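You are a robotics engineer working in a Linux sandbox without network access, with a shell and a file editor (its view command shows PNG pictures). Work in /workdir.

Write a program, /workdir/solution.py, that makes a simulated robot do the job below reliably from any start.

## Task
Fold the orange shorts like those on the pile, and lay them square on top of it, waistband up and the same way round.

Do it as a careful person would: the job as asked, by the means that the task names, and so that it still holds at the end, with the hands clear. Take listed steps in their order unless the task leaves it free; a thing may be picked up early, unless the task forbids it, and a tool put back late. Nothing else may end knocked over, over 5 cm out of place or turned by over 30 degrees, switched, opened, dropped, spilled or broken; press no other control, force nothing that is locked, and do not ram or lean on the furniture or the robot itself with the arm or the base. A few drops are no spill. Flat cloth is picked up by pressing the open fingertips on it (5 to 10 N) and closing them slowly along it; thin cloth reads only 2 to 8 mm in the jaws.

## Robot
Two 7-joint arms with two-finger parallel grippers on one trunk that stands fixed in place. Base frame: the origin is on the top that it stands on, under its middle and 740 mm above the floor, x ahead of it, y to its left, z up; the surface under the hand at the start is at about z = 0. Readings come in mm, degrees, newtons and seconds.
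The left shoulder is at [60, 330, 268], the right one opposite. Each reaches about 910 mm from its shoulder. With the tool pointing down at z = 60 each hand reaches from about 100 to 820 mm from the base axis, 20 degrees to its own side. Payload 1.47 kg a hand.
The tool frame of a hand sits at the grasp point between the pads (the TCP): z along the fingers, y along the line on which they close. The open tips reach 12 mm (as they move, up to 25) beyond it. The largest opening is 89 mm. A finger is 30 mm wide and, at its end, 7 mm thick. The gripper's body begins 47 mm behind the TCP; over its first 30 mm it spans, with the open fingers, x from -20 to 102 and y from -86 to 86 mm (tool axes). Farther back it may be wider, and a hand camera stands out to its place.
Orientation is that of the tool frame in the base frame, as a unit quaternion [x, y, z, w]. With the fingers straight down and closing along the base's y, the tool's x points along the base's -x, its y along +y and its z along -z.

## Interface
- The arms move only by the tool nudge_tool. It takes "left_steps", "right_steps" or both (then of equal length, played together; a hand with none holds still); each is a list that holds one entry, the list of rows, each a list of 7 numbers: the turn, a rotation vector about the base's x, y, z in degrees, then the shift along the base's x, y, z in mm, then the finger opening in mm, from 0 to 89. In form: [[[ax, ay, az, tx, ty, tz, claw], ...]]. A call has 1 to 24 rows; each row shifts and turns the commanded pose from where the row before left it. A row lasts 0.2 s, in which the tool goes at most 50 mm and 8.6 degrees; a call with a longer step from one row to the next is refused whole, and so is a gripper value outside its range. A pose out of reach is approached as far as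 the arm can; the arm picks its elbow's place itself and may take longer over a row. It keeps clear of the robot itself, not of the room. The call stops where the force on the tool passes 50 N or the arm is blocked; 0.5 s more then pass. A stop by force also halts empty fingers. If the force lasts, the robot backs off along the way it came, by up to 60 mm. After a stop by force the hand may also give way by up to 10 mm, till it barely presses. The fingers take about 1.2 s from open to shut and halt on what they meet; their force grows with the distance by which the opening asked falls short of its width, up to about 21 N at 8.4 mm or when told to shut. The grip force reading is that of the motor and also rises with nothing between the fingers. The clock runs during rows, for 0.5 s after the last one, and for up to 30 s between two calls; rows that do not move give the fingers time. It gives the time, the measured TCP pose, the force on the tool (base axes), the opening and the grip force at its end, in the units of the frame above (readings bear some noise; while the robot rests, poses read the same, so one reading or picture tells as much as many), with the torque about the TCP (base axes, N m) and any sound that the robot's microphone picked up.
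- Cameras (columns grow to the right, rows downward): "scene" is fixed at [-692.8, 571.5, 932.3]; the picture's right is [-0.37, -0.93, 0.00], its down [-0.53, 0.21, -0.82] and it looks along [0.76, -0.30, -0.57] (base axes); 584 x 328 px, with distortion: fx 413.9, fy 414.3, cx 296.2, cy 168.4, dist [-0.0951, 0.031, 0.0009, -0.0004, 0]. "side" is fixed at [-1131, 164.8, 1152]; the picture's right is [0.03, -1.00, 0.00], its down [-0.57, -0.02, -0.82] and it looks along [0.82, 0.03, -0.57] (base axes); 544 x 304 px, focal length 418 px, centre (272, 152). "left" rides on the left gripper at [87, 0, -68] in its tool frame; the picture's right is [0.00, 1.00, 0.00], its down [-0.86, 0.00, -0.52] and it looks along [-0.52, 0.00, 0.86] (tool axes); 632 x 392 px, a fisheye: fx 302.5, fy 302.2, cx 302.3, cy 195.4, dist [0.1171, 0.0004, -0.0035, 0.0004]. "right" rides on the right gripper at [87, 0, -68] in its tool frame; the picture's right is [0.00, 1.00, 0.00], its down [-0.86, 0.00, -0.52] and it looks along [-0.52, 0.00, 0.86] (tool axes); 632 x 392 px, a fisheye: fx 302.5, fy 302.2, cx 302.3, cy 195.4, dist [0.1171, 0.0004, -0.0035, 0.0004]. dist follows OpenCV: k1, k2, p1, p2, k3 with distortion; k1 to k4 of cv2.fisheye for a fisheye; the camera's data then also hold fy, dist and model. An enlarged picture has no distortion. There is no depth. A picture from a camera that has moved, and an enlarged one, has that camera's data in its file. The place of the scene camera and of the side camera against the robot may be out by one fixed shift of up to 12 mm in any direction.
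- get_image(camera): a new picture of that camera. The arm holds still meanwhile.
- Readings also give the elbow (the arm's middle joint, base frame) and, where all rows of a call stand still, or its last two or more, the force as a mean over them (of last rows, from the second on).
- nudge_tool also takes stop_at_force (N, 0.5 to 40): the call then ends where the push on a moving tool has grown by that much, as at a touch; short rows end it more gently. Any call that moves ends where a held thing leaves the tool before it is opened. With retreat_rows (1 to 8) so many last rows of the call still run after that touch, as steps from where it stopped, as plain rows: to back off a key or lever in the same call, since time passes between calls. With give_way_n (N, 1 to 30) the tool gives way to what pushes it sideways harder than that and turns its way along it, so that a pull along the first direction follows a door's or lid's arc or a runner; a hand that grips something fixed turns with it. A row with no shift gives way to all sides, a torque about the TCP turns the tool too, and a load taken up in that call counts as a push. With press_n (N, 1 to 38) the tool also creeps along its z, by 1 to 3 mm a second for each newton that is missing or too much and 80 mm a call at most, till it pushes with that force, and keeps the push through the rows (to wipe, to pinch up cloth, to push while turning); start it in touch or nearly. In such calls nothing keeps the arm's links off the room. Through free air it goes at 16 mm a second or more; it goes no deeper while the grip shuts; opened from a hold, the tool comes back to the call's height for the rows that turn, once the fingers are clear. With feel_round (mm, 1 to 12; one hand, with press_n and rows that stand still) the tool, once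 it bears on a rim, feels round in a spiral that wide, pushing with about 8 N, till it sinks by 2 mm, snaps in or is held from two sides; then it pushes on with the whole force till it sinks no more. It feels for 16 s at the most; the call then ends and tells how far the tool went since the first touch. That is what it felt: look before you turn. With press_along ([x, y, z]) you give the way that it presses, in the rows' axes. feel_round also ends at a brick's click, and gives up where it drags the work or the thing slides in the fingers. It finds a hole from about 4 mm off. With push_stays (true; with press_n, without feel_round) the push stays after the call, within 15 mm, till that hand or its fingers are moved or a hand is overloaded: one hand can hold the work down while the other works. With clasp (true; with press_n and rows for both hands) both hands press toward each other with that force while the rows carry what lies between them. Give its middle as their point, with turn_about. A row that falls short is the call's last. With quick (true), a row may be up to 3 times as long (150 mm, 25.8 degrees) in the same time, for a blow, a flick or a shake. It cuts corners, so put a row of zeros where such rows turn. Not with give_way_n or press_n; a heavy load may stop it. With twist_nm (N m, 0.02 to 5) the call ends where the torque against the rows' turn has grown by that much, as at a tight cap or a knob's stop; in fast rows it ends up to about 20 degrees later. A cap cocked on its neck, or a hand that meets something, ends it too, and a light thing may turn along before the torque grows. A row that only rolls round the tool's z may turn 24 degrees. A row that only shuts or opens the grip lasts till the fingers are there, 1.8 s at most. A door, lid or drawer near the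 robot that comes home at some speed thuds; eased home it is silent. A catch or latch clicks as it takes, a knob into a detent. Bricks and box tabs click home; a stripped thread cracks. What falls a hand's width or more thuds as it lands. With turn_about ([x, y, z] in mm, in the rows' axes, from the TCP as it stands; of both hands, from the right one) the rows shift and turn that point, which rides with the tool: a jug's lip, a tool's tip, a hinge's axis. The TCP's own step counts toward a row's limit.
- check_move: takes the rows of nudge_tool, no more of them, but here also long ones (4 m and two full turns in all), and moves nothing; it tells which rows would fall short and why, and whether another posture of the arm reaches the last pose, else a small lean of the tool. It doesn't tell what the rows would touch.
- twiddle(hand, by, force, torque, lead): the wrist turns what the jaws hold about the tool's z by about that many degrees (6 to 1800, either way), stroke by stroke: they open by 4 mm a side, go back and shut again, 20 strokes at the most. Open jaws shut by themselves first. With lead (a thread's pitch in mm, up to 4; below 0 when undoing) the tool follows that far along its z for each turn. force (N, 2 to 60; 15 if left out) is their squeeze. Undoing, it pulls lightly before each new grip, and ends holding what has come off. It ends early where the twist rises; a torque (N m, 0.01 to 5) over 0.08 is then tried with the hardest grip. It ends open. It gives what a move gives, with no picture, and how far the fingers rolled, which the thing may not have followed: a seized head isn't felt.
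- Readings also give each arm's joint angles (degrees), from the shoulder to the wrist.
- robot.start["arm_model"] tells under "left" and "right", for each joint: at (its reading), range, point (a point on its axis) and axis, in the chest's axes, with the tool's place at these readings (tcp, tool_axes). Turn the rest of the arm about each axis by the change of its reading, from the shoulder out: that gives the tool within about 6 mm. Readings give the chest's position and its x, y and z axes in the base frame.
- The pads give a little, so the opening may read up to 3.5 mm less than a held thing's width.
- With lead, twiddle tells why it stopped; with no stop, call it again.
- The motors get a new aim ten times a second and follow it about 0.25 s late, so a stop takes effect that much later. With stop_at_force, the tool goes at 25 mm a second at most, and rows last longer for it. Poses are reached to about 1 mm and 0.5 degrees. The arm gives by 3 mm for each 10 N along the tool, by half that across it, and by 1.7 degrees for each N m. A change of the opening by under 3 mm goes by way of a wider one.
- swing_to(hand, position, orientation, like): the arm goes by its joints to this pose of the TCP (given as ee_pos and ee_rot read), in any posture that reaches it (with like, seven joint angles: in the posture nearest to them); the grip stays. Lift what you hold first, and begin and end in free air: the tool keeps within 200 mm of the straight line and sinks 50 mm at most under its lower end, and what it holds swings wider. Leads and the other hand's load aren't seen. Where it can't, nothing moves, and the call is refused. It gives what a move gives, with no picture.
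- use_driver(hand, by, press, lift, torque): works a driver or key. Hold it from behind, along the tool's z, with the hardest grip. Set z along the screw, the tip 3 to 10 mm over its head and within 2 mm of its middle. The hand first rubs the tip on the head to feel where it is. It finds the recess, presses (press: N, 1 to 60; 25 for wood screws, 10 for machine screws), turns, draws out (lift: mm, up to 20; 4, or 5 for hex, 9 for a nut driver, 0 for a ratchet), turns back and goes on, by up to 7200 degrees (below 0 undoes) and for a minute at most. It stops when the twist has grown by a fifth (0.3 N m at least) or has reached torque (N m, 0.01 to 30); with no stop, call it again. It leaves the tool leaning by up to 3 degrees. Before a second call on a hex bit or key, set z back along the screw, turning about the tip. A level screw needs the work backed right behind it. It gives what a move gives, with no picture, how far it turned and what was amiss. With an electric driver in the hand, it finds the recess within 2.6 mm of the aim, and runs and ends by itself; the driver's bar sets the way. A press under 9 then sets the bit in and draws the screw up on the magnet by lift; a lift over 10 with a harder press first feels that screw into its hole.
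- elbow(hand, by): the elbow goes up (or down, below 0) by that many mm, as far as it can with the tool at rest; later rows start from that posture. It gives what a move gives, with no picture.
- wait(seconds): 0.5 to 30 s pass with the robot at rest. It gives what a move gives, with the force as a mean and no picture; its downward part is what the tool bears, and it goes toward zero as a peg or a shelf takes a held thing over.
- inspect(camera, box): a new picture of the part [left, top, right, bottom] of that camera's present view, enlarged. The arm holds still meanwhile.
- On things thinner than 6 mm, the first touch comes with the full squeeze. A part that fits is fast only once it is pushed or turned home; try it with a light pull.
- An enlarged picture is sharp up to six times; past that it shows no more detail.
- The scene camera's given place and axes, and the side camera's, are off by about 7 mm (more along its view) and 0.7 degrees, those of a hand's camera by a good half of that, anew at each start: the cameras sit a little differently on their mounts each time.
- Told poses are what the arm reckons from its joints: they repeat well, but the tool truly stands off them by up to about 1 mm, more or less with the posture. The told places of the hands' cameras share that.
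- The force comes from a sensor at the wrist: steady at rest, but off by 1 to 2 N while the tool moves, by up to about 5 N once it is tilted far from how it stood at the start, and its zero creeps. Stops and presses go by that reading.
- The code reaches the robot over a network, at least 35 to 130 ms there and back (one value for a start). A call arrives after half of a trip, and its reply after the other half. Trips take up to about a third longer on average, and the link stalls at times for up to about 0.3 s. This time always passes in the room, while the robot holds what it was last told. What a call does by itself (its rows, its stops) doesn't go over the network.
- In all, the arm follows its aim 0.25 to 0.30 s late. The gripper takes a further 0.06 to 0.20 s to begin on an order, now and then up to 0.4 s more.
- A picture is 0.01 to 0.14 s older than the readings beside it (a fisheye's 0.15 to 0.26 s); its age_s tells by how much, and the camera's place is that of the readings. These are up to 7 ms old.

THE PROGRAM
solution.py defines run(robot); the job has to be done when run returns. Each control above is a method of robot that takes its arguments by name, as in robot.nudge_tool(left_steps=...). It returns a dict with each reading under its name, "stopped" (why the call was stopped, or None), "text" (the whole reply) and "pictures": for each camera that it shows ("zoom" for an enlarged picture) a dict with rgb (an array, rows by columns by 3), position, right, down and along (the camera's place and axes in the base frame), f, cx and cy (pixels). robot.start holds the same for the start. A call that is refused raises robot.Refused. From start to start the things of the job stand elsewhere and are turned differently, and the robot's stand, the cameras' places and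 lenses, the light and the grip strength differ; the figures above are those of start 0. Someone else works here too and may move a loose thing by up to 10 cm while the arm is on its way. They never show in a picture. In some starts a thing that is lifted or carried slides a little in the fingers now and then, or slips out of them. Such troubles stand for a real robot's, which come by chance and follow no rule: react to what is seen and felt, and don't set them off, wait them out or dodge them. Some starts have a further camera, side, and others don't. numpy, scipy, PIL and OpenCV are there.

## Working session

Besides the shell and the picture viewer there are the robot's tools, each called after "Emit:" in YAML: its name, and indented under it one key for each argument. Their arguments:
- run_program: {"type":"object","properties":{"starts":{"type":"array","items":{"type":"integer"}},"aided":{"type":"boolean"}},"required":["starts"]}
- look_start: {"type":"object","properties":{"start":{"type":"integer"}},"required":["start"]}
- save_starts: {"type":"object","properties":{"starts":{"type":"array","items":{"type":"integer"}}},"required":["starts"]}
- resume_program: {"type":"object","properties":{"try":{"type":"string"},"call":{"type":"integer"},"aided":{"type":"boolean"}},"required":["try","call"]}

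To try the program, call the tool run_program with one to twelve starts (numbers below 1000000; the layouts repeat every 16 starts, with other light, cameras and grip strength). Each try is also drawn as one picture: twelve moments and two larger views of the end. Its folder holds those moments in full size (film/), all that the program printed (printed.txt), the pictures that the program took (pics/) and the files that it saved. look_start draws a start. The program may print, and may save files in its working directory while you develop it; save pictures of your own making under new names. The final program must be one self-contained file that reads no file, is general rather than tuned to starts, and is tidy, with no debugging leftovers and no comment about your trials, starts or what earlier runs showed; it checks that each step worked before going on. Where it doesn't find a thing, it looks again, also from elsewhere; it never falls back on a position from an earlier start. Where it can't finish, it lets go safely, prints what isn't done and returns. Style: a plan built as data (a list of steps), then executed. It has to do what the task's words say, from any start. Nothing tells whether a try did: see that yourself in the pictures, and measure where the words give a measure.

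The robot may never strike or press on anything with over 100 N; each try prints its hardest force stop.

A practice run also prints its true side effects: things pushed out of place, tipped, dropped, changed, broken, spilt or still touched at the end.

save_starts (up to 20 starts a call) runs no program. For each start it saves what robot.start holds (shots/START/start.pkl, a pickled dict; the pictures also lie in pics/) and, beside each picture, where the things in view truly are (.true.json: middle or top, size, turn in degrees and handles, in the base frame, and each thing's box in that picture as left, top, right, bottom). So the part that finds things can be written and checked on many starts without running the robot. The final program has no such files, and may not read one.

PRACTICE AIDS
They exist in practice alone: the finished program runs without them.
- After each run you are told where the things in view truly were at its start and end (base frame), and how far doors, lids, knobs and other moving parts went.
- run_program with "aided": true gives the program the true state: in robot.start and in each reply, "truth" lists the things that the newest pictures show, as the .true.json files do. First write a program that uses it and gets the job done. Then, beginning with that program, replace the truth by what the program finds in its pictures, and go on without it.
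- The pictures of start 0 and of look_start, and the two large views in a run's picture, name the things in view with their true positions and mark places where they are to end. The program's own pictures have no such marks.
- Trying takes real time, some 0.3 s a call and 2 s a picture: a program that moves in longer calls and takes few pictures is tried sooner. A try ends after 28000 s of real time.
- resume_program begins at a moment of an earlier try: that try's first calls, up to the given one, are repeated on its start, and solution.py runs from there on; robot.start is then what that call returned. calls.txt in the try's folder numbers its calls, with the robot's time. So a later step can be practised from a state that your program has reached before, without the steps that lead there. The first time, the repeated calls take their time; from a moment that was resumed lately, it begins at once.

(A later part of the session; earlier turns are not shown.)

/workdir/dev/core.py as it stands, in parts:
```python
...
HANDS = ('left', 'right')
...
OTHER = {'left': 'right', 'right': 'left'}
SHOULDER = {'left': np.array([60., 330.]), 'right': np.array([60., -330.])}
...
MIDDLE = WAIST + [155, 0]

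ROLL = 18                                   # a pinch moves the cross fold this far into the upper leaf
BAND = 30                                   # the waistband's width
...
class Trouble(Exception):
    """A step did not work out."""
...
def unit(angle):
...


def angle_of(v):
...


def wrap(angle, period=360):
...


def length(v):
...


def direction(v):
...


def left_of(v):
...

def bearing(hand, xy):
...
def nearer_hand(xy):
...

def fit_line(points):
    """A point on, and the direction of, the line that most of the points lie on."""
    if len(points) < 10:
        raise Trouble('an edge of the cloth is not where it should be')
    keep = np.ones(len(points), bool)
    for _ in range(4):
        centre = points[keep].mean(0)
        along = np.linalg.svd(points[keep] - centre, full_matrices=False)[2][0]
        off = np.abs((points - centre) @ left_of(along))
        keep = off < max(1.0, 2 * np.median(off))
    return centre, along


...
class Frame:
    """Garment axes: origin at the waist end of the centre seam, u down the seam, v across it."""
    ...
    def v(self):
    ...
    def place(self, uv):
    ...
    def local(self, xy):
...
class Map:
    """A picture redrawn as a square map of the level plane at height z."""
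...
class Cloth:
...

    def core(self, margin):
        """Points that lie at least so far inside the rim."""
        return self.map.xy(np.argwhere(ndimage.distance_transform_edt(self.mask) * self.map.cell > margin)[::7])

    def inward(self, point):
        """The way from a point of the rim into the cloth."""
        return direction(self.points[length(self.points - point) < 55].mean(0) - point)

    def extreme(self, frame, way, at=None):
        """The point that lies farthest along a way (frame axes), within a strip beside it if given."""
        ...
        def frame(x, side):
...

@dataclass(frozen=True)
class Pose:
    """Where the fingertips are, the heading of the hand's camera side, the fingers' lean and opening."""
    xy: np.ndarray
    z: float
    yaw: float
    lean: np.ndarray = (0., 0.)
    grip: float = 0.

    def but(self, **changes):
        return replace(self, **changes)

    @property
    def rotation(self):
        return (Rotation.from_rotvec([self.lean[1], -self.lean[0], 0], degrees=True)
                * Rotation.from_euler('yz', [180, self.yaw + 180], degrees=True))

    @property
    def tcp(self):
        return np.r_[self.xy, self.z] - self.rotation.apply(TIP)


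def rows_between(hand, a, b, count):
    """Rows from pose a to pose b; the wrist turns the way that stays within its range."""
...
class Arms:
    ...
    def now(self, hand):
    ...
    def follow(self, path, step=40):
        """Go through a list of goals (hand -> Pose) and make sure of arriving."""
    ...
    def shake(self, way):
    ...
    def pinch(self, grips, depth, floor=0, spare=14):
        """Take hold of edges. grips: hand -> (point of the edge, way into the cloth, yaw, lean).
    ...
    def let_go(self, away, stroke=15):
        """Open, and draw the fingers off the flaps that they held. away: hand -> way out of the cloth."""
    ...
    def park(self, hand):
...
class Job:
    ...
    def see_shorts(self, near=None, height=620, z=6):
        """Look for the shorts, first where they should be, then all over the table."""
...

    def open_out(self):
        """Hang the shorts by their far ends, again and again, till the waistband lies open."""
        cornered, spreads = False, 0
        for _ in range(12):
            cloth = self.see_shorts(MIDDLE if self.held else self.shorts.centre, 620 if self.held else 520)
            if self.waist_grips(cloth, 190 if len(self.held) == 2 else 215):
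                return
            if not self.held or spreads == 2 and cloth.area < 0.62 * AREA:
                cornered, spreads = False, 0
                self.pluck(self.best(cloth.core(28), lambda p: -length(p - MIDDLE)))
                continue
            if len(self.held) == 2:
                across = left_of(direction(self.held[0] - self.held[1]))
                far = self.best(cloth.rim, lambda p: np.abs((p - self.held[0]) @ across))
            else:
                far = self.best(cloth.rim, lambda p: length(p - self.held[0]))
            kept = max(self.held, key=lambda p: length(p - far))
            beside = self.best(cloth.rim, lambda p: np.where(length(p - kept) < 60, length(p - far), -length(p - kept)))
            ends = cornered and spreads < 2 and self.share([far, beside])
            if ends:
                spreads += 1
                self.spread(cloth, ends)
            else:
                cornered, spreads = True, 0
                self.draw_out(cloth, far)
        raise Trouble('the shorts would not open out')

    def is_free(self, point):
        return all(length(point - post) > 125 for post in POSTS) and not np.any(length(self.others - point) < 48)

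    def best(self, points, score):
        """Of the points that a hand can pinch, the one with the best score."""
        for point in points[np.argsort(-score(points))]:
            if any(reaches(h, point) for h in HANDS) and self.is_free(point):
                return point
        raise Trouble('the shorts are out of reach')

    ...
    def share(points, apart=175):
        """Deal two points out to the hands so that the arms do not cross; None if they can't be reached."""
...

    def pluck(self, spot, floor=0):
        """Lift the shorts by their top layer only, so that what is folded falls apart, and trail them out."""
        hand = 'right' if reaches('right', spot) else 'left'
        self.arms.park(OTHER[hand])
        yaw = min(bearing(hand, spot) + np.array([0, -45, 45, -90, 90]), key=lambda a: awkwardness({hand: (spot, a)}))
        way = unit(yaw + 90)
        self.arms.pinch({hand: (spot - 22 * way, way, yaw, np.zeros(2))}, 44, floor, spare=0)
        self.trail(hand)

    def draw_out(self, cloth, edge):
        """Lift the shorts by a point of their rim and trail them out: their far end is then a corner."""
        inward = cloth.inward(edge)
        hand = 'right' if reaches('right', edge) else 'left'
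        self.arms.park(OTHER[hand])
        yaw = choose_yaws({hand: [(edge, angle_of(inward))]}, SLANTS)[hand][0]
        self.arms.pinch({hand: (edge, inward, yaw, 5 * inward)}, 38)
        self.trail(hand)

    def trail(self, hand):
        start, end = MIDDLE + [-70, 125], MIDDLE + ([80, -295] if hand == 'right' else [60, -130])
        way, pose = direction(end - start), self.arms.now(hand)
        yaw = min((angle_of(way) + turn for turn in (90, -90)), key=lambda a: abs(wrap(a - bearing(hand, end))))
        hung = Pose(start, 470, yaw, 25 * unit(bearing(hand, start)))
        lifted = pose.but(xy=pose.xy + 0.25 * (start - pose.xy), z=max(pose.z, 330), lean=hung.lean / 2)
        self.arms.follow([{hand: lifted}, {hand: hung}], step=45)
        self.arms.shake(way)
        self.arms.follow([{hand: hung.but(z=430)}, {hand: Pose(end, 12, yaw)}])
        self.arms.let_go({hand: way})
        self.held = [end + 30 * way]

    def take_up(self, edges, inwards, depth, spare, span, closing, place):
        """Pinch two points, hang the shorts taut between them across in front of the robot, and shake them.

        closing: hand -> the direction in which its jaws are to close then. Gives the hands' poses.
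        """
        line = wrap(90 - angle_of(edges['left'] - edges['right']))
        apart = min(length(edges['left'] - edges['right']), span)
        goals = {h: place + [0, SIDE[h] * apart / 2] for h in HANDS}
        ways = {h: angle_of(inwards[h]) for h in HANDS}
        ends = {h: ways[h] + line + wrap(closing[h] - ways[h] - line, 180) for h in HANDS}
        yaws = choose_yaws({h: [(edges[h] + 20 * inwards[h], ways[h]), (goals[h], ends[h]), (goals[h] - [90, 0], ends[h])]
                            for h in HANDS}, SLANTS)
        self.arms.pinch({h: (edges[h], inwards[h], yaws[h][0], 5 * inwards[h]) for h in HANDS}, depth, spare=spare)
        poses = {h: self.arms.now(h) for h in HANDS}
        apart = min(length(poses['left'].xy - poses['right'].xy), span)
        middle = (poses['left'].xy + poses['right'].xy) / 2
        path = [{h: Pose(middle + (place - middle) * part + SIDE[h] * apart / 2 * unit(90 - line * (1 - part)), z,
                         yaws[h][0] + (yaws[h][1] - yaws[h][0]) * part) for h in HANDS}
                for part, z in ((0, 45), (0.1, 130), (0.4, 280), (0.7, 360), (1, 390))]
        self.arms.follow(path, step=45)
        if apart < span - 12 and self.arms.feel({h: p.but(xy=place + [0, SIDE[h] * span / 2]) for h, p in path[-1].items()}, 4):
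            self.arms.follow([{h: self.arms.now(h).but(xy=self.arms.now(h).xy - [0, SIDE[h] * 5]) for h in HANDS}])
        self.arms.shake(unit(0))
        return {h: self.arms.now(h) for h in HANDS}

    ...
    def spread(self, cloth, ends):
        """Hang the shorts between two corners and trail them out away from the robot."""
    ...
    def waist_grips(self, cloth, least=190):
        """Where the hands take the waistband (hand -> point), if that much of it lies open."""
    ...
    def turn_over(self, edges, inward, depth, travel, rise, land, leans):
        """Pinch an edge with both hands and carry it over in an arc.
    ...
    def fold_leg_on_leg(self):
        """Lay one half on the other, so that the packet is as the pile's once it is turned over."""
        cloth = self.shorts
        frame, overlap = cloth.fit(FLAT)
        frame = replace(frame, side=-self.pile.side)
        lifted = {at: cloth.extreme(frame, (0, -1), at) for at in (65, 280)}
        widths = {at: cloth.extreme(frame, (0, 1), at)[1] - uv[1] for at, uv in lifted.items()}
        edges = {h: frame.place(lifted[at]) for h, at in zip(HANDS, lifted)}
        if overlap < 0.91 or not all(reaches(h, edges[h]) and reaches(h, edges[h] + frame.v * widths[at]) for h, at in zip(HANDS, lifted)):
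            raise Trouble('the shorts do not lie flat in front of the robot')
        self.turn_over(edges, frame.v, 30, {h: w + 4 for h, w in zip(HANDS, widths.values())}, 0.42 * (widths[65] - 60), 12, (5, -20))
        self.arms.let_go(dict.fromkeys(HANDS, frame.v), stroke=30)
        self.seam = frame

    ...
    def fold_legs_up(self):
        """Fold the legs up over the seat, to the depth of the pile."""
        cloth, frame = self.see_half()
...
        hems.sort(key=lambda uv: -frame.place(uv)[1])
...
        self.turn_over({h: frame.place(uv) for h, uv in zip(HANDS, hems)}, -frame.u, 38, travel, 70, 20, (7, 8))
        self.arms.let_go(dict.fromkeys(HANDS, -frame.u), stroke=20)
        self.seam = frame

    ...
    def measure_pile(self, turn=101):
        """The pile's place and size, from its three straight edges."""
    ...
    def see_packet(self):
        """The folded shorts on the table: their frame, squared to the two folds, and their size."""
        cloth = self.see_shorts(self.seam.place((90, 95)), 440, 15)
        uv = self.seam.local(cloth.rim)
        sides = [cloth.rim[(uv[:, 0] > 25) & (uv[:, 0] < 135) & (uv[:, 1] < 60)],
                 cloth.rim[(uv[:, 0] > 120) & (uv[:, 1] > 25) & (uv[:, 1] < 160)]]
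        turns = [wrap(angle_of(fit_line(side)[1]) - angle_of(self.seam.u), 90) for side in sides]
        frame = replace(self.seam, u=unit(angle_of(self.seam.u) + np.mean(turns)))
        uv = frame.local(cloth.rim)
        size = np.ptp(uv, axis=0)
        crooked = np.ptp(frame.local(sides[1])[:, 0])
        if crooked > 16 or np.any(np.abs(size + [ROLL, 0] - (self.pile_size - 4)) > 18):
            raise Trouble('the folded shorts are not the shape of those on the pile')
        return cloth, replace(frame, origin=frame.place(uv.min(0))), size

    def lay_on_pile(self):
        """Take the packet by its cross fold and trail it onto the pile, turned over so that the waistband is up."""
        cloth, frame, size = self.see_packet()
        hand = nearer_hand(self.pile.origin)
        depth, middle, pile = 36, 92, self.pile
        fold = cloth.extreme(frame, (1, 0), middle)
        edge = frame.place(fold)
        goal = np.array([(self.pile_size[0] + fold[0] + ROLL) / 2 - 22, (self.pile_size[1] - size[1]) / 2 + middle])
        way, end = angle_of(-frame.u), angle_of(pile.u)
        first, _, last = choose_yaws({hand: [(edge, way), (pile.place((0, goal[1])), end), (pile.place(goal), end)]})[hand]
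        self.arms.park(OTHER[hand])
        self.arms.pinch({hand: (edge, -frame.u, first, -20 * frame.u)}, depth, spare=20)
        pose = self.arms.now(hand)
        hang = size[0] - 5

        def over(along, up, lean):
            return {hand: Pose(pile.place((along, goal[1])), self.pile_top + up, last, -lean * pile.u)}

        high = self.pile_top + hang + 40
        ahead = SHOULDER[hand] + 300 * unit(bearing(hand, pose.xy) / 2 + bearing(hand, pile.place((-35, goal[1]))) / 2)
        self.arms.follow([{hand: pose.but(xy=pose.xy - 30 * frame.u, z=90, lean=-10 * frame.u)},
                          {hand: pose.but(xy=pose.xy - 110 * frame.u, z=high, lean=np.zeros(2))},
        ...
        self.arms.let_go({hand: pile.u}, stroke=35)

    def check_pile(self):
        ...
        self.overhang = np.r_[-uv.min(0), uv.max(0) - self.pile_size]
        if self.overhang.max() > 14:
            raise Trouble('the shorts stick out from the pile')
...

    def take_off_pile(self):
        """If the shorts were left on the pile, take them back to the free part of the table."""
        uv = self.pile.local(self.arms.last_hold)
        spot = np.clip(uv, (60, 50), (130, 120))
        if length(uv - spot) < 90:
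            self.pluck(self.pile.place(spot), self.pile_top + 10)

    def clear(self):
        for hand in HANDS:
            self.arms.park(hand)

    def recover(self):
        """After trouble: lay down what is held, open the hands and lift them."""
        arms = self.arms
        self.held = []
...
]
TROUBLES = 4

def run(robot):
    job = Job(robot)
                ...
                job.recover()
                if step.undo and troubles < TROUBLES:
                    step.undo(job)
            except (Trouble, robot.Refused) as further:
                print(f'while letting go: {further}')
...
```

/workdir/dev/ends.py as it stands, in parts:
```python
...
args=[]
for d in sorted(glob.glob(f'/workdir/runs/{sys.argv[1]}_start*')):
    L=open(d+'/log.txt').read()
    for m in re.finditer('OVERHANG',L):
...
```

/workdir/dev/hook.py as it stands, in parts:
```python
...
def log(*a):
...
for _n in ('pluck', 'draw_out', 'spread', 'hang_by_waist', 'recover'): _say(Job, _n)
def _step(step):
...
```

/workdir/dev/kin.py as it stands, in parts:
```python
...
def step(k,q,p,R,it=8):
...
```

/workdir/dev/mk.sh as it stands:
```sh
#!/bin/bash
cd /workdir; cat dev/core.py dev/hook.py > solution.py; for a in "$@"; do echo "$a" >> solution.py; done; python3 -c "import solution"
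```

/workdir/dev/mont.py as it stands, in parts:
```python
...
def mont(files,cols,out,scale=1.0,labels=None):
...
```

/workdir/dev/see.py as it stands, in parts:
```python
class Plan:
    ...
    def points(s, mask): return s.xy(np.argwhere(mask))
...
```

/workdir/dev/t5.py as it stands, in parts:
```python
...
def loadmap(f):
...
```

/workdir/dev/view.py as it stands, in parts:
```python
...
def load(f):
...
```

View /workdir/dev/m1.png

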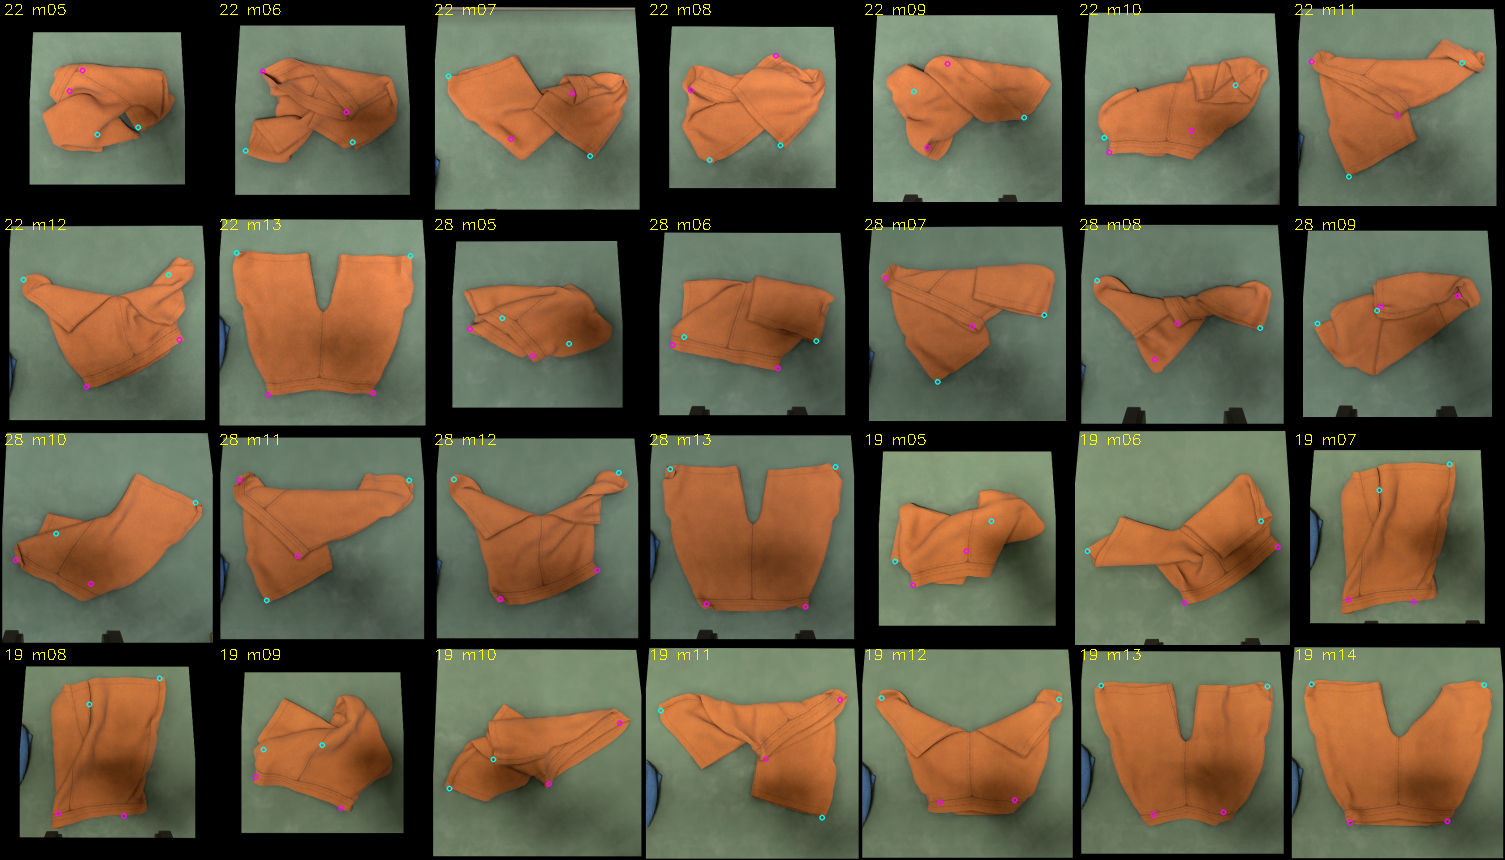

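```bash
cd /workdir; grep -rl folded shots start0 runs/00[2-6]* --include=*.json --include=*.txt 2>/dev/null | head -3; grep -rh -o "{[^{}]*folded[^{}]*}" shots start0 runs --include=*.json --include=*.txt 2>/dev/null | head -3 | cut -c1-600
cat > dev/t7.py <<'EOF'
from t5 import *
import re
for d in sorted(glob.glob(f'/workdir/runs/{sys.argv[1]}_start*')):
    L=open(d+'/log.txt').read()
    for m in re.finditer(r'seen m(\d+)[^\n]*\n  fit half \[(\d+), (-?\d+)\] (\S+)(?:(?!fit half).)*?seen m(\d+)',L,re.S):
        c,t=loadmap(f'{d}/m{m[1]}.npz'); f=Frame(np.array([float(m[2]),float(m[3])]),unit(float(m[4])),-1)
        uv=f.local(c.rim)
        p,a=fit_line(c.rim[(uv[:,0]>15)&(uv[:,0]<170)&(uv[:,1]<40)]); f=Frame(p,a*np.sign(a@f.u),-1); f=replace(f,origin=f.place((c.extreme(f,(-1,0),65)[0],0)))
        c2,t2=loadmap(f'{d}/m{m[5]}.npz')
        print(d[-7:],'half dir %.1f'%angle_of(f.u),'waist',[round(c.extreme(f,(-1,0),v)[0]) for v in (15,65,115)],'hems',[round(c.extreme(f,(1,0),v)[0]) for v in (76,120,166)],'| waist',[round(c2.extreme(f,(-1,0),v)[0]) for v in (15,65,115)],'fold',[round(c2.extreme(f,(1,0),v)[0]) for v in (15,50,92,130,166)],'side',[round(c2.extreme(f,(0,-1),u)[1]) for u in (25,80,140)])
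EOF
cd dev; python3 t7.py 019; python3 t7.py 018
```

```text
runs/003_start0/printed.txt
{'name': 'folded orange shorts', 'centre': [121.0, -509.0, 38.0], 'size': [223.0, 200.0, 15.0], 'yaw': -89.0, 'tilt': 0, 'foot_top_z': [30.0, 45.0]}
{'name': 'folded orange shorts', 'centre': [113.0, -520.0, 22.0], 'size': [223.0, 200.0, 15.0], 'yaw': -88.0, 'tilt': 0, 'foot_top_z': [12.0, 32.0]}
{'name': 'folded orange shorts', 'centre': [117.0, -513.0, 7.0], 'size': [223.0, 200.0, 15.0], 'yaw': -90.0, 'tilt': 0, 'foot_top_z': [-3.0, 16.0]}
start16 half dir -1.0 waist [-4, 0, -1] hems [318, 319, 322] | waist [0, 4, 2] fold [167, 170, 171, 170, 170] side [1, -1, -3]
start17 half dir -0.6 waist [12, 0, 10] hems [331, 333, 333] | waist [3, 1, 6] fold [172, 175, 171, 167, 162] side [10, 0, 6]
start18 half dir -7.2 waist [-5, 0, 4] hems [330, 333, 337] | waist [-2, 0, 2] fold [177, 177, 174, 169, 165] side [-2, -1, 0]
start21 half dir -1.6 waist [8, 0, 1] hems [323, 324, 325] | waist [-3, -1, 0] fold [177, 176, 174, 170, 165] side [-1, -2, 0]
start29 half dir -4.2 waist [2, 0, 1] hems [322, 321, 325] | waist [-2, -2, -1] fold [169, 168, 167, 164, 161] side [-1, 0, 3]
_start0 half dir 1.5 waist [6, 0, 6] hems [320, 322, 322] | waist [-3, 0, 5] fold [159, 164, 166, 165, 166] side [-2, -3, -8]
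_start1 half dir -4.8 waist [1, 0, 0] hems [321, 321, 324] | waist [-8, -4, -3] fold [180, 189, 202, 209, 191] side [0, 0, -3]
start10 half dir 0.3 waist [2, 0, 4] hems [327, 330, 331] | waist [-6, -2, 0] fold [174, 176, 176, 174, 172] side [-2, -2, -4]
start11 half dir -1.9 waist [200, 0, 2] hems [322, 323, 322] | waist [0, -4, -5] fold [171, 174, 174, 173, 171] side [2, 0, 5]
start14 half dir 1.8 waist [-2, 0, -2] hems [319, 319, 318] | waist [1, -2, -4] fold [167, 169, 170, 168, 165] side [0, -2, 2]
start15 half dir 1.0 waist [5, 0, 9] hems [325, 320, 320] | waist [-3, -2, 7] fold [175, 186, 204, 216, 204] side [0, -2, -1]
_start3 half dir 1.6 waist [-1, 0, 3] hems [324, 326, 334] | waist [-1, -2, 0] fold [176, 177, 177, 176, 174] side [-2, -3, 0]
_start5 half dir -4.3 waist [0, 0, 3] hems [325, 325, 326] | waist [-4, -2, 1] fold [174, 176, 176, 174, 171] side [2, -2, 0]
_start7 half dir -0.7 waist [5, 0, -1] hems [317, 317, 317] | waist [-4, -4, -5] fold [168, 171, 172, 173, 172] side [-2, -5, 0]
```

```bash
cd /workdir; python3 - <<'EOF'
import sys,glob,json,cv2,numpy as np
sys.path.insert(0,'dev')
from core import *
from mont import mont
ims=[]
fs=sorted(glob.glob('runs/019_start16/pics/*_zoom.png'))
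print(fs)
for f,z in ((fs[1],45),(fs[2],45),(fs[-1],55)):
    j=json.load(open(f.replace('.png','.json'))); j['rgb']=cv2.imread(f)[...,::-1]
    m=Map(j,np.array([118.,-510]),150,z,0.5); im=m.rgb[...,::-1].copy()
    im=np.clip(im*1.5,0,255).astype(np.uint8)
    for c,yaw,col in (((121,-509),-89,(255,255,0)),((113,-520),-88,(0,255,255))):
        P=np.array(c)+np.array([[1,1],[1,-1],[-1,-1],[-1,1]])*[111.5,100]@np.array([unit(yaw),unit(yaw+90)])
        cv2.polylines(im,[np.rint(((m.corner-P)/m.cell)[:,::-1]).astype(np.int32)],True,col,1)
    ims.append(im)
f=sorted(glob.glob('runs/019_start16/pics/*_right.png'))[1]
i=cv2.imread(f); print(f); ims.append(cv2.resize(i[200:392,440:632],(600,600),interpolation=cv2.INTER_CUBIC))
mont(ims,2,'dev/m1.png')
EOF
```

```text
['runs/019_start16/pics/010_zoom.png', 'runs/019_start16/pics/019_zoom.png', 'runs/019_start16/pics/023_zoom.png', 'runs/019_start16/pics/026_zoom.png', 'runs/019_start16/pics/043_zoom.png', 'runs/019_start16/pics/058_zoom.png', 'runs/019_start16/pics/077_zoom.png', 'runs/019_start16/pics/095_zoom.png', 'runs/019_start16/pics/108_zoom.png', 'runs/019_start16/pics/120_zoom.png', 'runs/019_start16/pics/125_zoom.png', 'runs/019_start16/pics/137_zoom.png']
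runs/019_start16/pics/006_right.png
```

View /workdir/dev/m1.png

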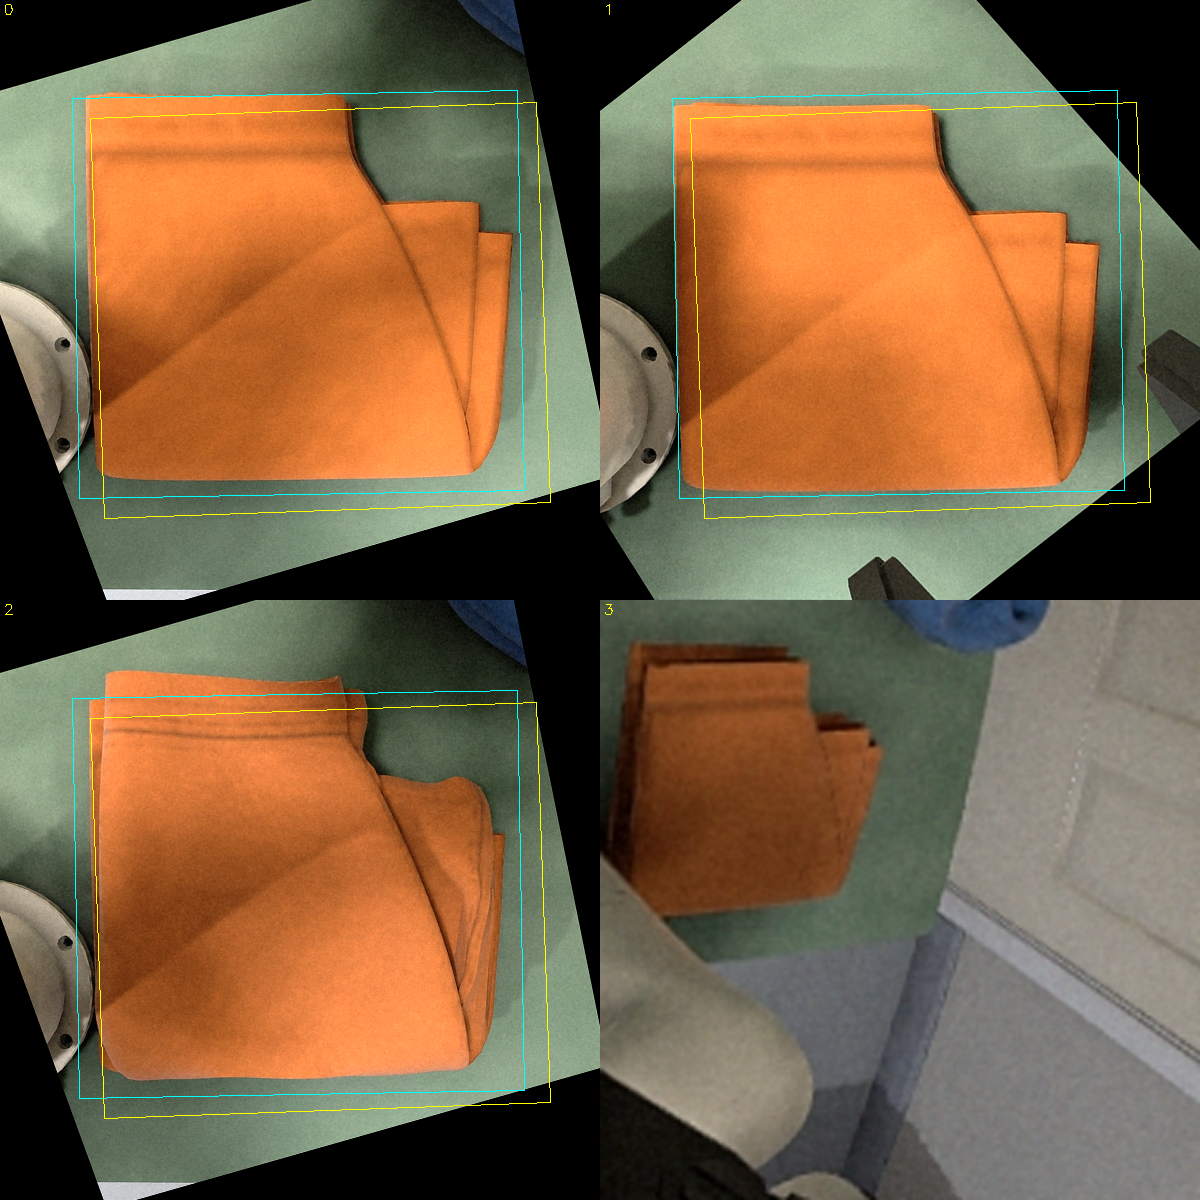

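```bash
cd /workdir; grep -h -B1 -E 'OVERHANG|stick' runs/019_start*/log.txt | grep -o 'T\[\[.*'; python3 - <<'EOF'
s=open('dev/core.py').read()
def rep(a,b):
    global s
    assert s.count(a)==1,(a,s.count(a))
    s=s.replace(a,b)
def between(a,b,new):
    global s
    i=s.index(a); j=s.index(b,i)
    s=s[:i]+new+s[j:]
between('    def core(self','    def inward(','')
between('    def open_out(self):','    def is_free(','''    def open_out(self):
        """Hang the shorts by their far ends, again and again, till the waistband lies open."""
        cornered, spreads = False, 0
        for _ in range(12):
            if self.held:
                cloth = self.see_shorts(np.array([MIDDLE[0], (MIDDLE[1] + np.mean(self.held, 0)[1]) / 2]))
            else:
                cloth = self.see_shorts(self.shorts.centre, 520)
            if self.waist_grips(cloth, 190 if len(self.held) == 2 else 215):
                return
            far = self.far_end(cloth)
            ends = cornered and spreads < 2 and self.share([far, self.kept_end(cloth, far)])
            if ends:
                spreads += 1
                self.spread(cloth, ends)
            else:
                cornered, spreads = bool(self.held), 0
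                self.draw_out(cloth, far)
        raise Trouble('the shorts would not open out')

    def far_end(self, cloth):
        """The point that hung lowest; if the shorts were not laid down by the hands, the handiest one."""
        if len(self.held) == 2:
            across = left_of(direction(self.held[0] - self.held[1]))
            return self.best(cloth.rim, np.abs((cloth.rim - self.held[0]) @ across))
        if self.held:
            return self.best(cloth.rim, length(cloth.rim - self.held[0]))
        return self.best(cloth.rim, cloth.rim @ direction(MIDDLE + [40, 0] - cloth.centre))

    def kept_end(self, cloth, far):
        """The corner that was held last and lies across from the far end."""
        off = length(cloth.rim - max(self.held, key=lambda p: length(p - far)))
        return self.best(cloth.rim, np.where(off < 60, length(cloth.rim - far), -off))

''')
rep('''    def best(self, points, score):
        """Of the points that a hand can pinch, the one with the best score."""
        for point in points[np.argsort(-score(points))]:''','''    def best(self, points, scores):
        """Of the points that a hand can pinch, the one with the best score."""
        for point in points[np.argsort(-scores)]:''')
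between('    def pluck(self','    def draw_out(','')
between('    def trail(self','    def take_up(','''    def trail(self, hand):
        """Lift the shorts in one hand, shake them and lay them down in a line."""
        start, end = MIDDLE + ([(-55, 85), (90, -325)] if hand == 'right' else [(-90, 100), (70, -140)])
        way, pose = direction(end - start), self.arms.now(hand)
        yaw = min((angle_of(way) + turn for turn in (90, -90)), key=lambda a: abs(wrap(a - bearing(hand, end))))
        hung = Pose(start, 470, yaw, 25 * unit(bearing(hand, start)))
        rise = [pose.but(xy=round_shoulder(hand, pose.xy, start, part), z=max(pose.z, z), lean=hung.lean * part)
                for part, z in ((0, 45), (0.1, 250), (0.4, 400))]
        self.arms.follow([{hand: p} for p in (*rise, hung)], step=45)
        self.arms.shake(way)
        self.arms.follow([{hand: hung.but(z=430)}, {hand: Pose(end, 12, yaw)}])
        self.arms.let_go({hand: way})
        self.held = [end + 30 * way]

''')
rep('''def fit_line(points):''','''def round_shoulder(hand, a, b, part):
    """A place part of the way from a to b, on a curve round the hand's shoulder."""
    out, ahead = (np.interp(part, (0, 1), ends) for ends in
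                  (length(np.array([a, b]) - SHOULDER[hand]), [bearing(hand, a), bearing(hand, b)]))
    return SHOULDER[hand] + max(out, min(out + 700 * part, 300)) * unit(ahead)


def fit_line(points):''')
rep("""        ahead = SHOULDER[hand] + 300 * unit(bearing(hand, pose.xy) / 2 + bearing(hand, pile.place((-35, goal[1]))) / 2)
""","""        ahead = round_shoulder(hand, pose.xy, pile.place((-35, goal[1])), 0.5)
""")
between('    def take_off_pile(','    def clear(','''    def take_off_pile(self):
        """If the shorts were left on the pile, pluck them off it and trail them out on the free part of the table."""
        if self.arms.last_hold is None or length(self.arms.last_hold - self.pile.place((95, 100))) > 170:
            return
        hand = nearer_hand(self.pile.origin)
        spot = self.pile.place((np.clip(self.pile.local(self.arms.last_hold)[0], 60, 110), 95))
        yaw = bearing(hand, spot)
        way = unit(yaw + 90)
        self.arms.park(OTHER[hand])
        self.arms.pinch({hand: (spot - 18 * way, way, yaw, -15 * unit(yaw))}, 36, self.pile_top + 15, spare=0)
        self.trail(hand)
        self.measure_pile()

''')
rep("{h: w + 4 for","{h: w - 6 for")
rep('''        hems = [cloth.extreme(frame, (1, 0), at) for at in (76, 166)]
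        hems.sort(key=lambda uv: -frame.place(uv)[1])
        travel = {h: 2 * (uv[0] - self.pile_size[0] + 6 + ROLL) - 5 for h, uv in zip(HANDS, hems)}
        self.turn_over({h: frame.place(uv) for h, uv in zip(HANDS, hems)}, -frame.u,''','''        hands = HANDS if frame.v[1] < 0 else HANDS[::-1]
        hems = {h: cloth.extreme(frame, (1, 0), at) for h, at in zip(hands, (74, 164))}
        lag = dict(zip(hands, (18, 0)))     # the crotch holds the inner end of the fold back
        travel = {h: 2 * (uv[0] - self.pile_size[0] + ROLL) + lag[h] for h, uv in hems.items()}
        self.turn_over({h: frame.place(uv) for h, uv in hems.items()}, -frame.u,''')
rep("ROLL = 18                                   # a pinch moves the cross fold this far into the upper leaf","ROLL = 21                                   # a pinch moves the cross fold this far into the upper leaf")
rep("np.abs(size + [ROLL, 0] - (self.pile_size - 4)) > 18","np.abs(size + [ROLL - 5, 0] - self.pile_size) > 15")
rep("(self.pile_size[0] + fold[0] + ROLL) / 2 - 22","(self.pile_size[0] + fold[0] + ROLL) / 2 - 23")
rep("self.overhang.max() > 14","self.overhang.max() > 15")
between('@dataclass(frozen=True)\nclass Step','TROUBLES = 4','''@dataclass(frozen=True)
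class Step:
    name: str
    action: callable
    back_to: str    # the step to go on from after trouble


FIND, AGAIN, OPEN = 'find the shorts and the pile', 'keep the pile free', 'open the shorts out'
PLAN = [
    Step(FIND, Job.find_things, FIND),
    Step("feel the pile's height", Job.feel_pile, FIND),
    Step('check the camera', Job.aim_camera, FIND),
    Step(AGAIN, Job.take_off_pile, OPEN),
    Step(OPEN, Job.open_out, AGAIN),
    Step('lay them flat', Job.lay_flat, OPEN),
    Step('fold leg on leg', Job.fold_leg_on_leg, OPEN),
    Step('fold the legs up', Job.fold_legs_up, OPEN),
    Step('measure the pile', Job.measure_pile, FIND),
    Step('lay them on the pile', Job.lay_on_pile, AGAIN),
    Step('check the pile', Job.check_pile, AGAIN),
    Step('take the hands away', Job.clear, 'take the hands away'),
]
''')
rep('''                if step.undo and troubles < TROUBLES:
                    step.undo(job)
''','')
open('dev/core.py','w').write(s)
h=open('dev/hook.py').read()
h=h.replace("('pluck', 'draw_out',","('draw_out',")
open('dev/hook.py','w').write(h)
EOF
grep -E 'PILE|pile m' runs/019_start21/log.txt | cut -c1-120; sed -n '/lay them on/,/OVERH/p' runs/019_start21/log.txt | cut -c1-110
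cat > dev/x2.py <<'EOF'
def _setup(job):
    job.pile = Frame(np.array([192., -419]), unit(177.5), 1); job.pile_size = np.array([190., 209]); job.pile_top = 46
    job.arms.last_hold = job.pile.place((165, 95))
PLAN[:3] = [_step(Step(FIND, _setup, FIND))]
EOF
dev/mk.sh "TROUBLES=2" "T_MAX=560" "$(cat dev/x2.py)"
```

```text
T[[149,-595,57],[175,-592,52],[217,-537,51],[223,-523,73]] n[225,-412,52] open 0.3 top 83.0
T[[152,-614,44],[118,-612,47],[175,-528,73],[177,-562,51]] n[198,-456,47] open 0.31 top 83.0
T[[155,-621,46],[124,-617,51],[184,-577,63],[180,-578,49]] n[201,-467,54] open 0.3 top 83.0
T[[142,-604,48],[92,-575,52],[190,-542,65],[172,-568,50]] n[198,-460,46] open 0.31 top 80.0
T[[154,-618,43],[119,-596,47],[186,-563,71],[174,-543,48]] n[192,-442,59] open 0.31 top 81.0
 pile m01 [95, -508] [([97, -519, 38], -92.0), ([88, -528, 22], -91.0), ([93, -519, 7], -94.0)] T[[142,154,1],[124,235,2
 pile m02 [95, -509] [([97, -519, 38], -92.0), ([88, -528, 22], -91.0), ([93, -519, 7], -94.0)] T[[142,154,1],[124,235,2
  PILE [ 201.6 -419.2] 177.5 [191, 211] top 46.1
 pile m03 [87, -503] [([97, -519, 38], -92.0), ([88, -528, 22], -91.0), ([93, -519, 7], -94.0)] T[[142,154,1],[124,235,2
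  PILE [ 193.3 -413.3] 177.4 [191, 210] top 46.1
 pile m10 [91, -504] [([97, -519, 38], -92.0), ([88, -528, 22], -91.0), ([93, -519, 7], -94.0)] T[[260,-259,10],[288,-24
 pile m12 [88, -506] [([97, -519, 38], -92.0), ([88, -528, 22], -91.0), ([93, -519, 7], -94.0)] T[[142,-604,48],[92,-575
## lay them on the pile t=185 real=1171 call=97
   98 swing t=190 l[341,330,345] F[0,0,0] w31.7 q[0,-38,0,131,0,87,0] 
   99 swing t=192 r[266,-173,347] F[0,0,1] w32.5 q[54,-56,-2,144,-18,80,54] 
 seen m11 [338, -172] area 32 T[[260,-259,10],[288,-248,18],[247,-189,7],[254,-207,18]] n[251,-101,28] open 0.
  packet [250, -71] -3.9 [181, 197]
   102 swing t=195 r[423,-175,234] F[0,0,0] w32.5 q[21,1,-2,114,8,84,110] 
   103 nudge t=197 r[424,-175,37] F[0,0,0] w55.6 q[20,18,-1,127,10,54,106] 
   104 nudge t=200 r[400,-172,31] F[2,-1,8] w10.4 q[21,16,0,132,11,51,106] 
   105 nudge t=201 r[398,-172,34] F[1,0,3] w9.6 q[21,15,0,132,11,51,107] 
   106 nudge t=207 r[229,-515,285] F[0,0,-1] w9.1 q[3,-59,-32,144,-27,90,77] 
   107 nudge t=211 r[8,-505,83] F[1,0,1] w9.1 q[-68,-98,-85,166,-58,93,14] 
   108 nudge t=213 r[-1,-505,238] F[0,0,0] w32.0 q[-54,-85,-39,156,-31,100,25] 
## check the pile t=213 real=1362 call=108
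   109 swing t=216 r[178,-493,335] F[0,0,0] w32.0 q[-41,-44,3,135,-13,102,132] 
 pile m12 [88, -506] [([97, -519, 38], -92.0), ([88, -528, 22], -91.0), ([93, -519, 7], -94.0)] T[[142,-604,48
!!  Trouble('the shorts stick out from the pile')
  OVERHANG [7, -1, 14, -4]
```

```bash
cd /workdir; ls; ls dev; wc -l dev/core.py; cat dev/x2.py; cat dev/mk.sh; cat dev/hook.py
```

```text
dev
pics
runs
shots
solution.py
start0
band.py
core.py
core_v1.py
core_v2.py
e1.py
e2.py
e3.py
e4.py
e5.py
e6.py
e7.py
ends.py
hook.py
k1.py
k2.py
kin.py
last.sh
lib.py
m1.png
m2.png
m3.png
maps.py
mk.sh
mont.py
pinches.py
prof.py
ridge.py
s2.sh
see.py
sum.sh
t1.py
t2.py
t3.py
t4.py
t5.py
t6.py
t7.py
view.py
x1.py
x2.py
1029 dev/core.py
def _setup(job):
    job.pile = Frame(np.array([192., -419]), unit(177.5), 1); job.pile_size = np.array([190., 209]); job.pile_top = 46
    job.arms.last_hold = job.pile.place((165, 95))
PLAN[:3] = [_step(Step(FIND, _setup, FIND))]
#!/bin/bash
cd /workdir; cat dev/core.py dev/hook.py > solution.py; for a in "$@"; do echo "$a" >> solution.py; done; python3 -c "import solution"


# ======== development hooks
import time as _time, traceback as _tb, functools as _ft
_T0 = _time.time(); _N = [0]; _TRUTH = {}
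def log(*a):
    with open('log.txt', 'a') as f: print(*a, file=f)
def _r(x): return np.round(np.asarray(x, float)).astype(int).tolist()
class _Spy:
    def __init__(s, robot): s._r = robot; s.start = robot.start; s.Refused = robot.Refused; s.t = robot.start['time']; s.n = 0
    def __getattr__(s, name):
        f = getattr(s._r, name)
        def g(**k):
            s.n += 1
            if s.t > globals().get('T_MAX', 1e9): raise SystemExit
            try: r = f(**k)
            except s.Refused as e: log('   REFUSED', name, e, k if name == 'swing_to' else ''); raise
            s.t = r.get('time', s.t)
            for t in r.get('truth', []): _TRUTH[t['name'] + (str(round(t['centre'][2] / 15 - .5)) if 'folded' in t['name'] else '')] = t
            if name in ('nudge_tool', 'swing_to'):
                hs = [k['hand']] if 'hand' in k else [h for h in HANDS if h + '_steps' in k]
                log(f'   {s.n} {name[:5]} t={s.t:.0f}', *[f"{h[0]}{_r(r[h+'_ee_pos'])} F{_r(r[h+'_ft_force'])} w{r[h+'_grip_width']} q{_r(r[h+'_joint angles'])}".replace(', ', ',') for h in hs],
                    'STOP ' + str(r['stopped']) if r['stopped'] else '', *['NOTE ' + l for l in r['text'].splitlines() if 'short' in l and 'shorts' not in l or 'heard' in l or 'sound' in l])
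            return r
        return g
def _truth():
    t = _TRUTH.get('orange shorts')
    return f"T{_r(t['own_corners'])} n{_r(t['neck'])} open {t['lies_open']} top {t['top_z']}".replace(', ', ',') if t else ''
def _save(cloth, tag, outline=None):
    im = cloth.map.rgb[..., ::-1].copy(); m = cloth.map
    def px(p): return tuple(int(x) for x in ((m.corner - np.asarray(p)[:2]) / m.cell)[::-1])
    _N[0] += 1
    np.savez_compressed(f'm{_N[0]:02d}.npz', rgb=m.rgb, mask=cloth.mask, seen=m.seen, corner=m.corner, cell=m.cell, truth=np.array(_TRUTH.get('orange shorts', {}).get('own_corners', [])))
    for i, p in enumerate(_TRUTH.get('orange shorts', {}).get('own_corners', [])): cv2.circle(im, px(p), 5, (255, 255, 0) if i < 2 else (255, 0, 255), 2)
    cv2.imwrite(f'm{_N[0]:02d}_{tag}.png', im)
def _wrap(cls, name, after=None):
    f = getattr(cls, name)
    @_ft.wraps(f)
    def g(self, *a, **k):
        r = f(self, *a, **k)
        if after: after(self, r, *a, **k)
        return r
    setattr(cls, name, g)
def _say(cls, name):
    f = getattr(cls, name)
    def g(self, *a, **k):
        log(' >', name); return f(self, *a, **k)
    setattr(cls, name, g)
_wrap(Job, 'see_shorts', lambda s, r, *a, **k: (_save(r, 'shorts'), log(f' seen m{_N[0]:02d}', _r(r.centre), 'area', round(len(r.points) * r.map.cell ** 2 / 1e3), _truth())))
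_wrap(Job, 'see_pile', lambda s, r, *a, **k: (_save(r, 'pile'), log(f' pile m{_N[0]:02d}', _r(r.centre), [(_r(t['centre']), t['yaw']) for n, t in _TRUTH.items() if 'folded' in n], _truth())))
_wrap(Cloth, 'fit', lambda s, r, o, *a: log('  fit', {len(FLAT): 'flat', len(FOLDED): 'folded', len(LEG_ON_LEG): 'half'}[len(o)], _r(r[0].origin), round(angle_of(r[0].u), 1), r[0].side, 'iou %.3f gap %.0f' % (r[1], s.gap(r[0].place(o)))))
_wrap(Job, 'see_packet', lambda s, r: log('  packet', _r(r[1].origin), round(angle_of(r[1].u), 1), _r(r[2])))
_wrap(Job, 'measure_pile', lambda s, r, *a: log('  PILE', np.round(s.pile.origin, 1), round(angle_of(s.pile.u), 1), _r(s.pile_size), 'top', round(s.pile_top, 1)))
_wrap(Job, 'waist_grips', lambda s, r, c, l=0: log('  band', c.waistband and round(c.waistband.span), bool(r)))
for _n in ('draw_out', 'spread', 'hang_by_waist', 'recover'): _say(Job, _n)
def _step(step):
    def act(job):
        log(f'## {step.name} t={job.robot.t:.0f} real={_time.time() - _T0:.0f} call={job.robot.n}')
        if step.name == globals().get('STOP_AT'): raise SystemExit
        try: step.action(job)
        except Exception as e: log('!! ', repr(e)); raise
        finally:
            if step.action.__name__ == 'aim_camera': log('  squint', job.squint['right'] * 370)
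            if step.action.__name__ == 'check_pile': log('  OVERHANG', _r(getattr(job, 'overhang', [])))
    return replace(step, action=act)
PLAN = [_step(s) for s in PLAN]
_run = run
def run(robot):
    try: _run(_Spy(robot))
    except SystemExit: pass
    log('END real=%.0f' % (_time.time() - _T0))
```

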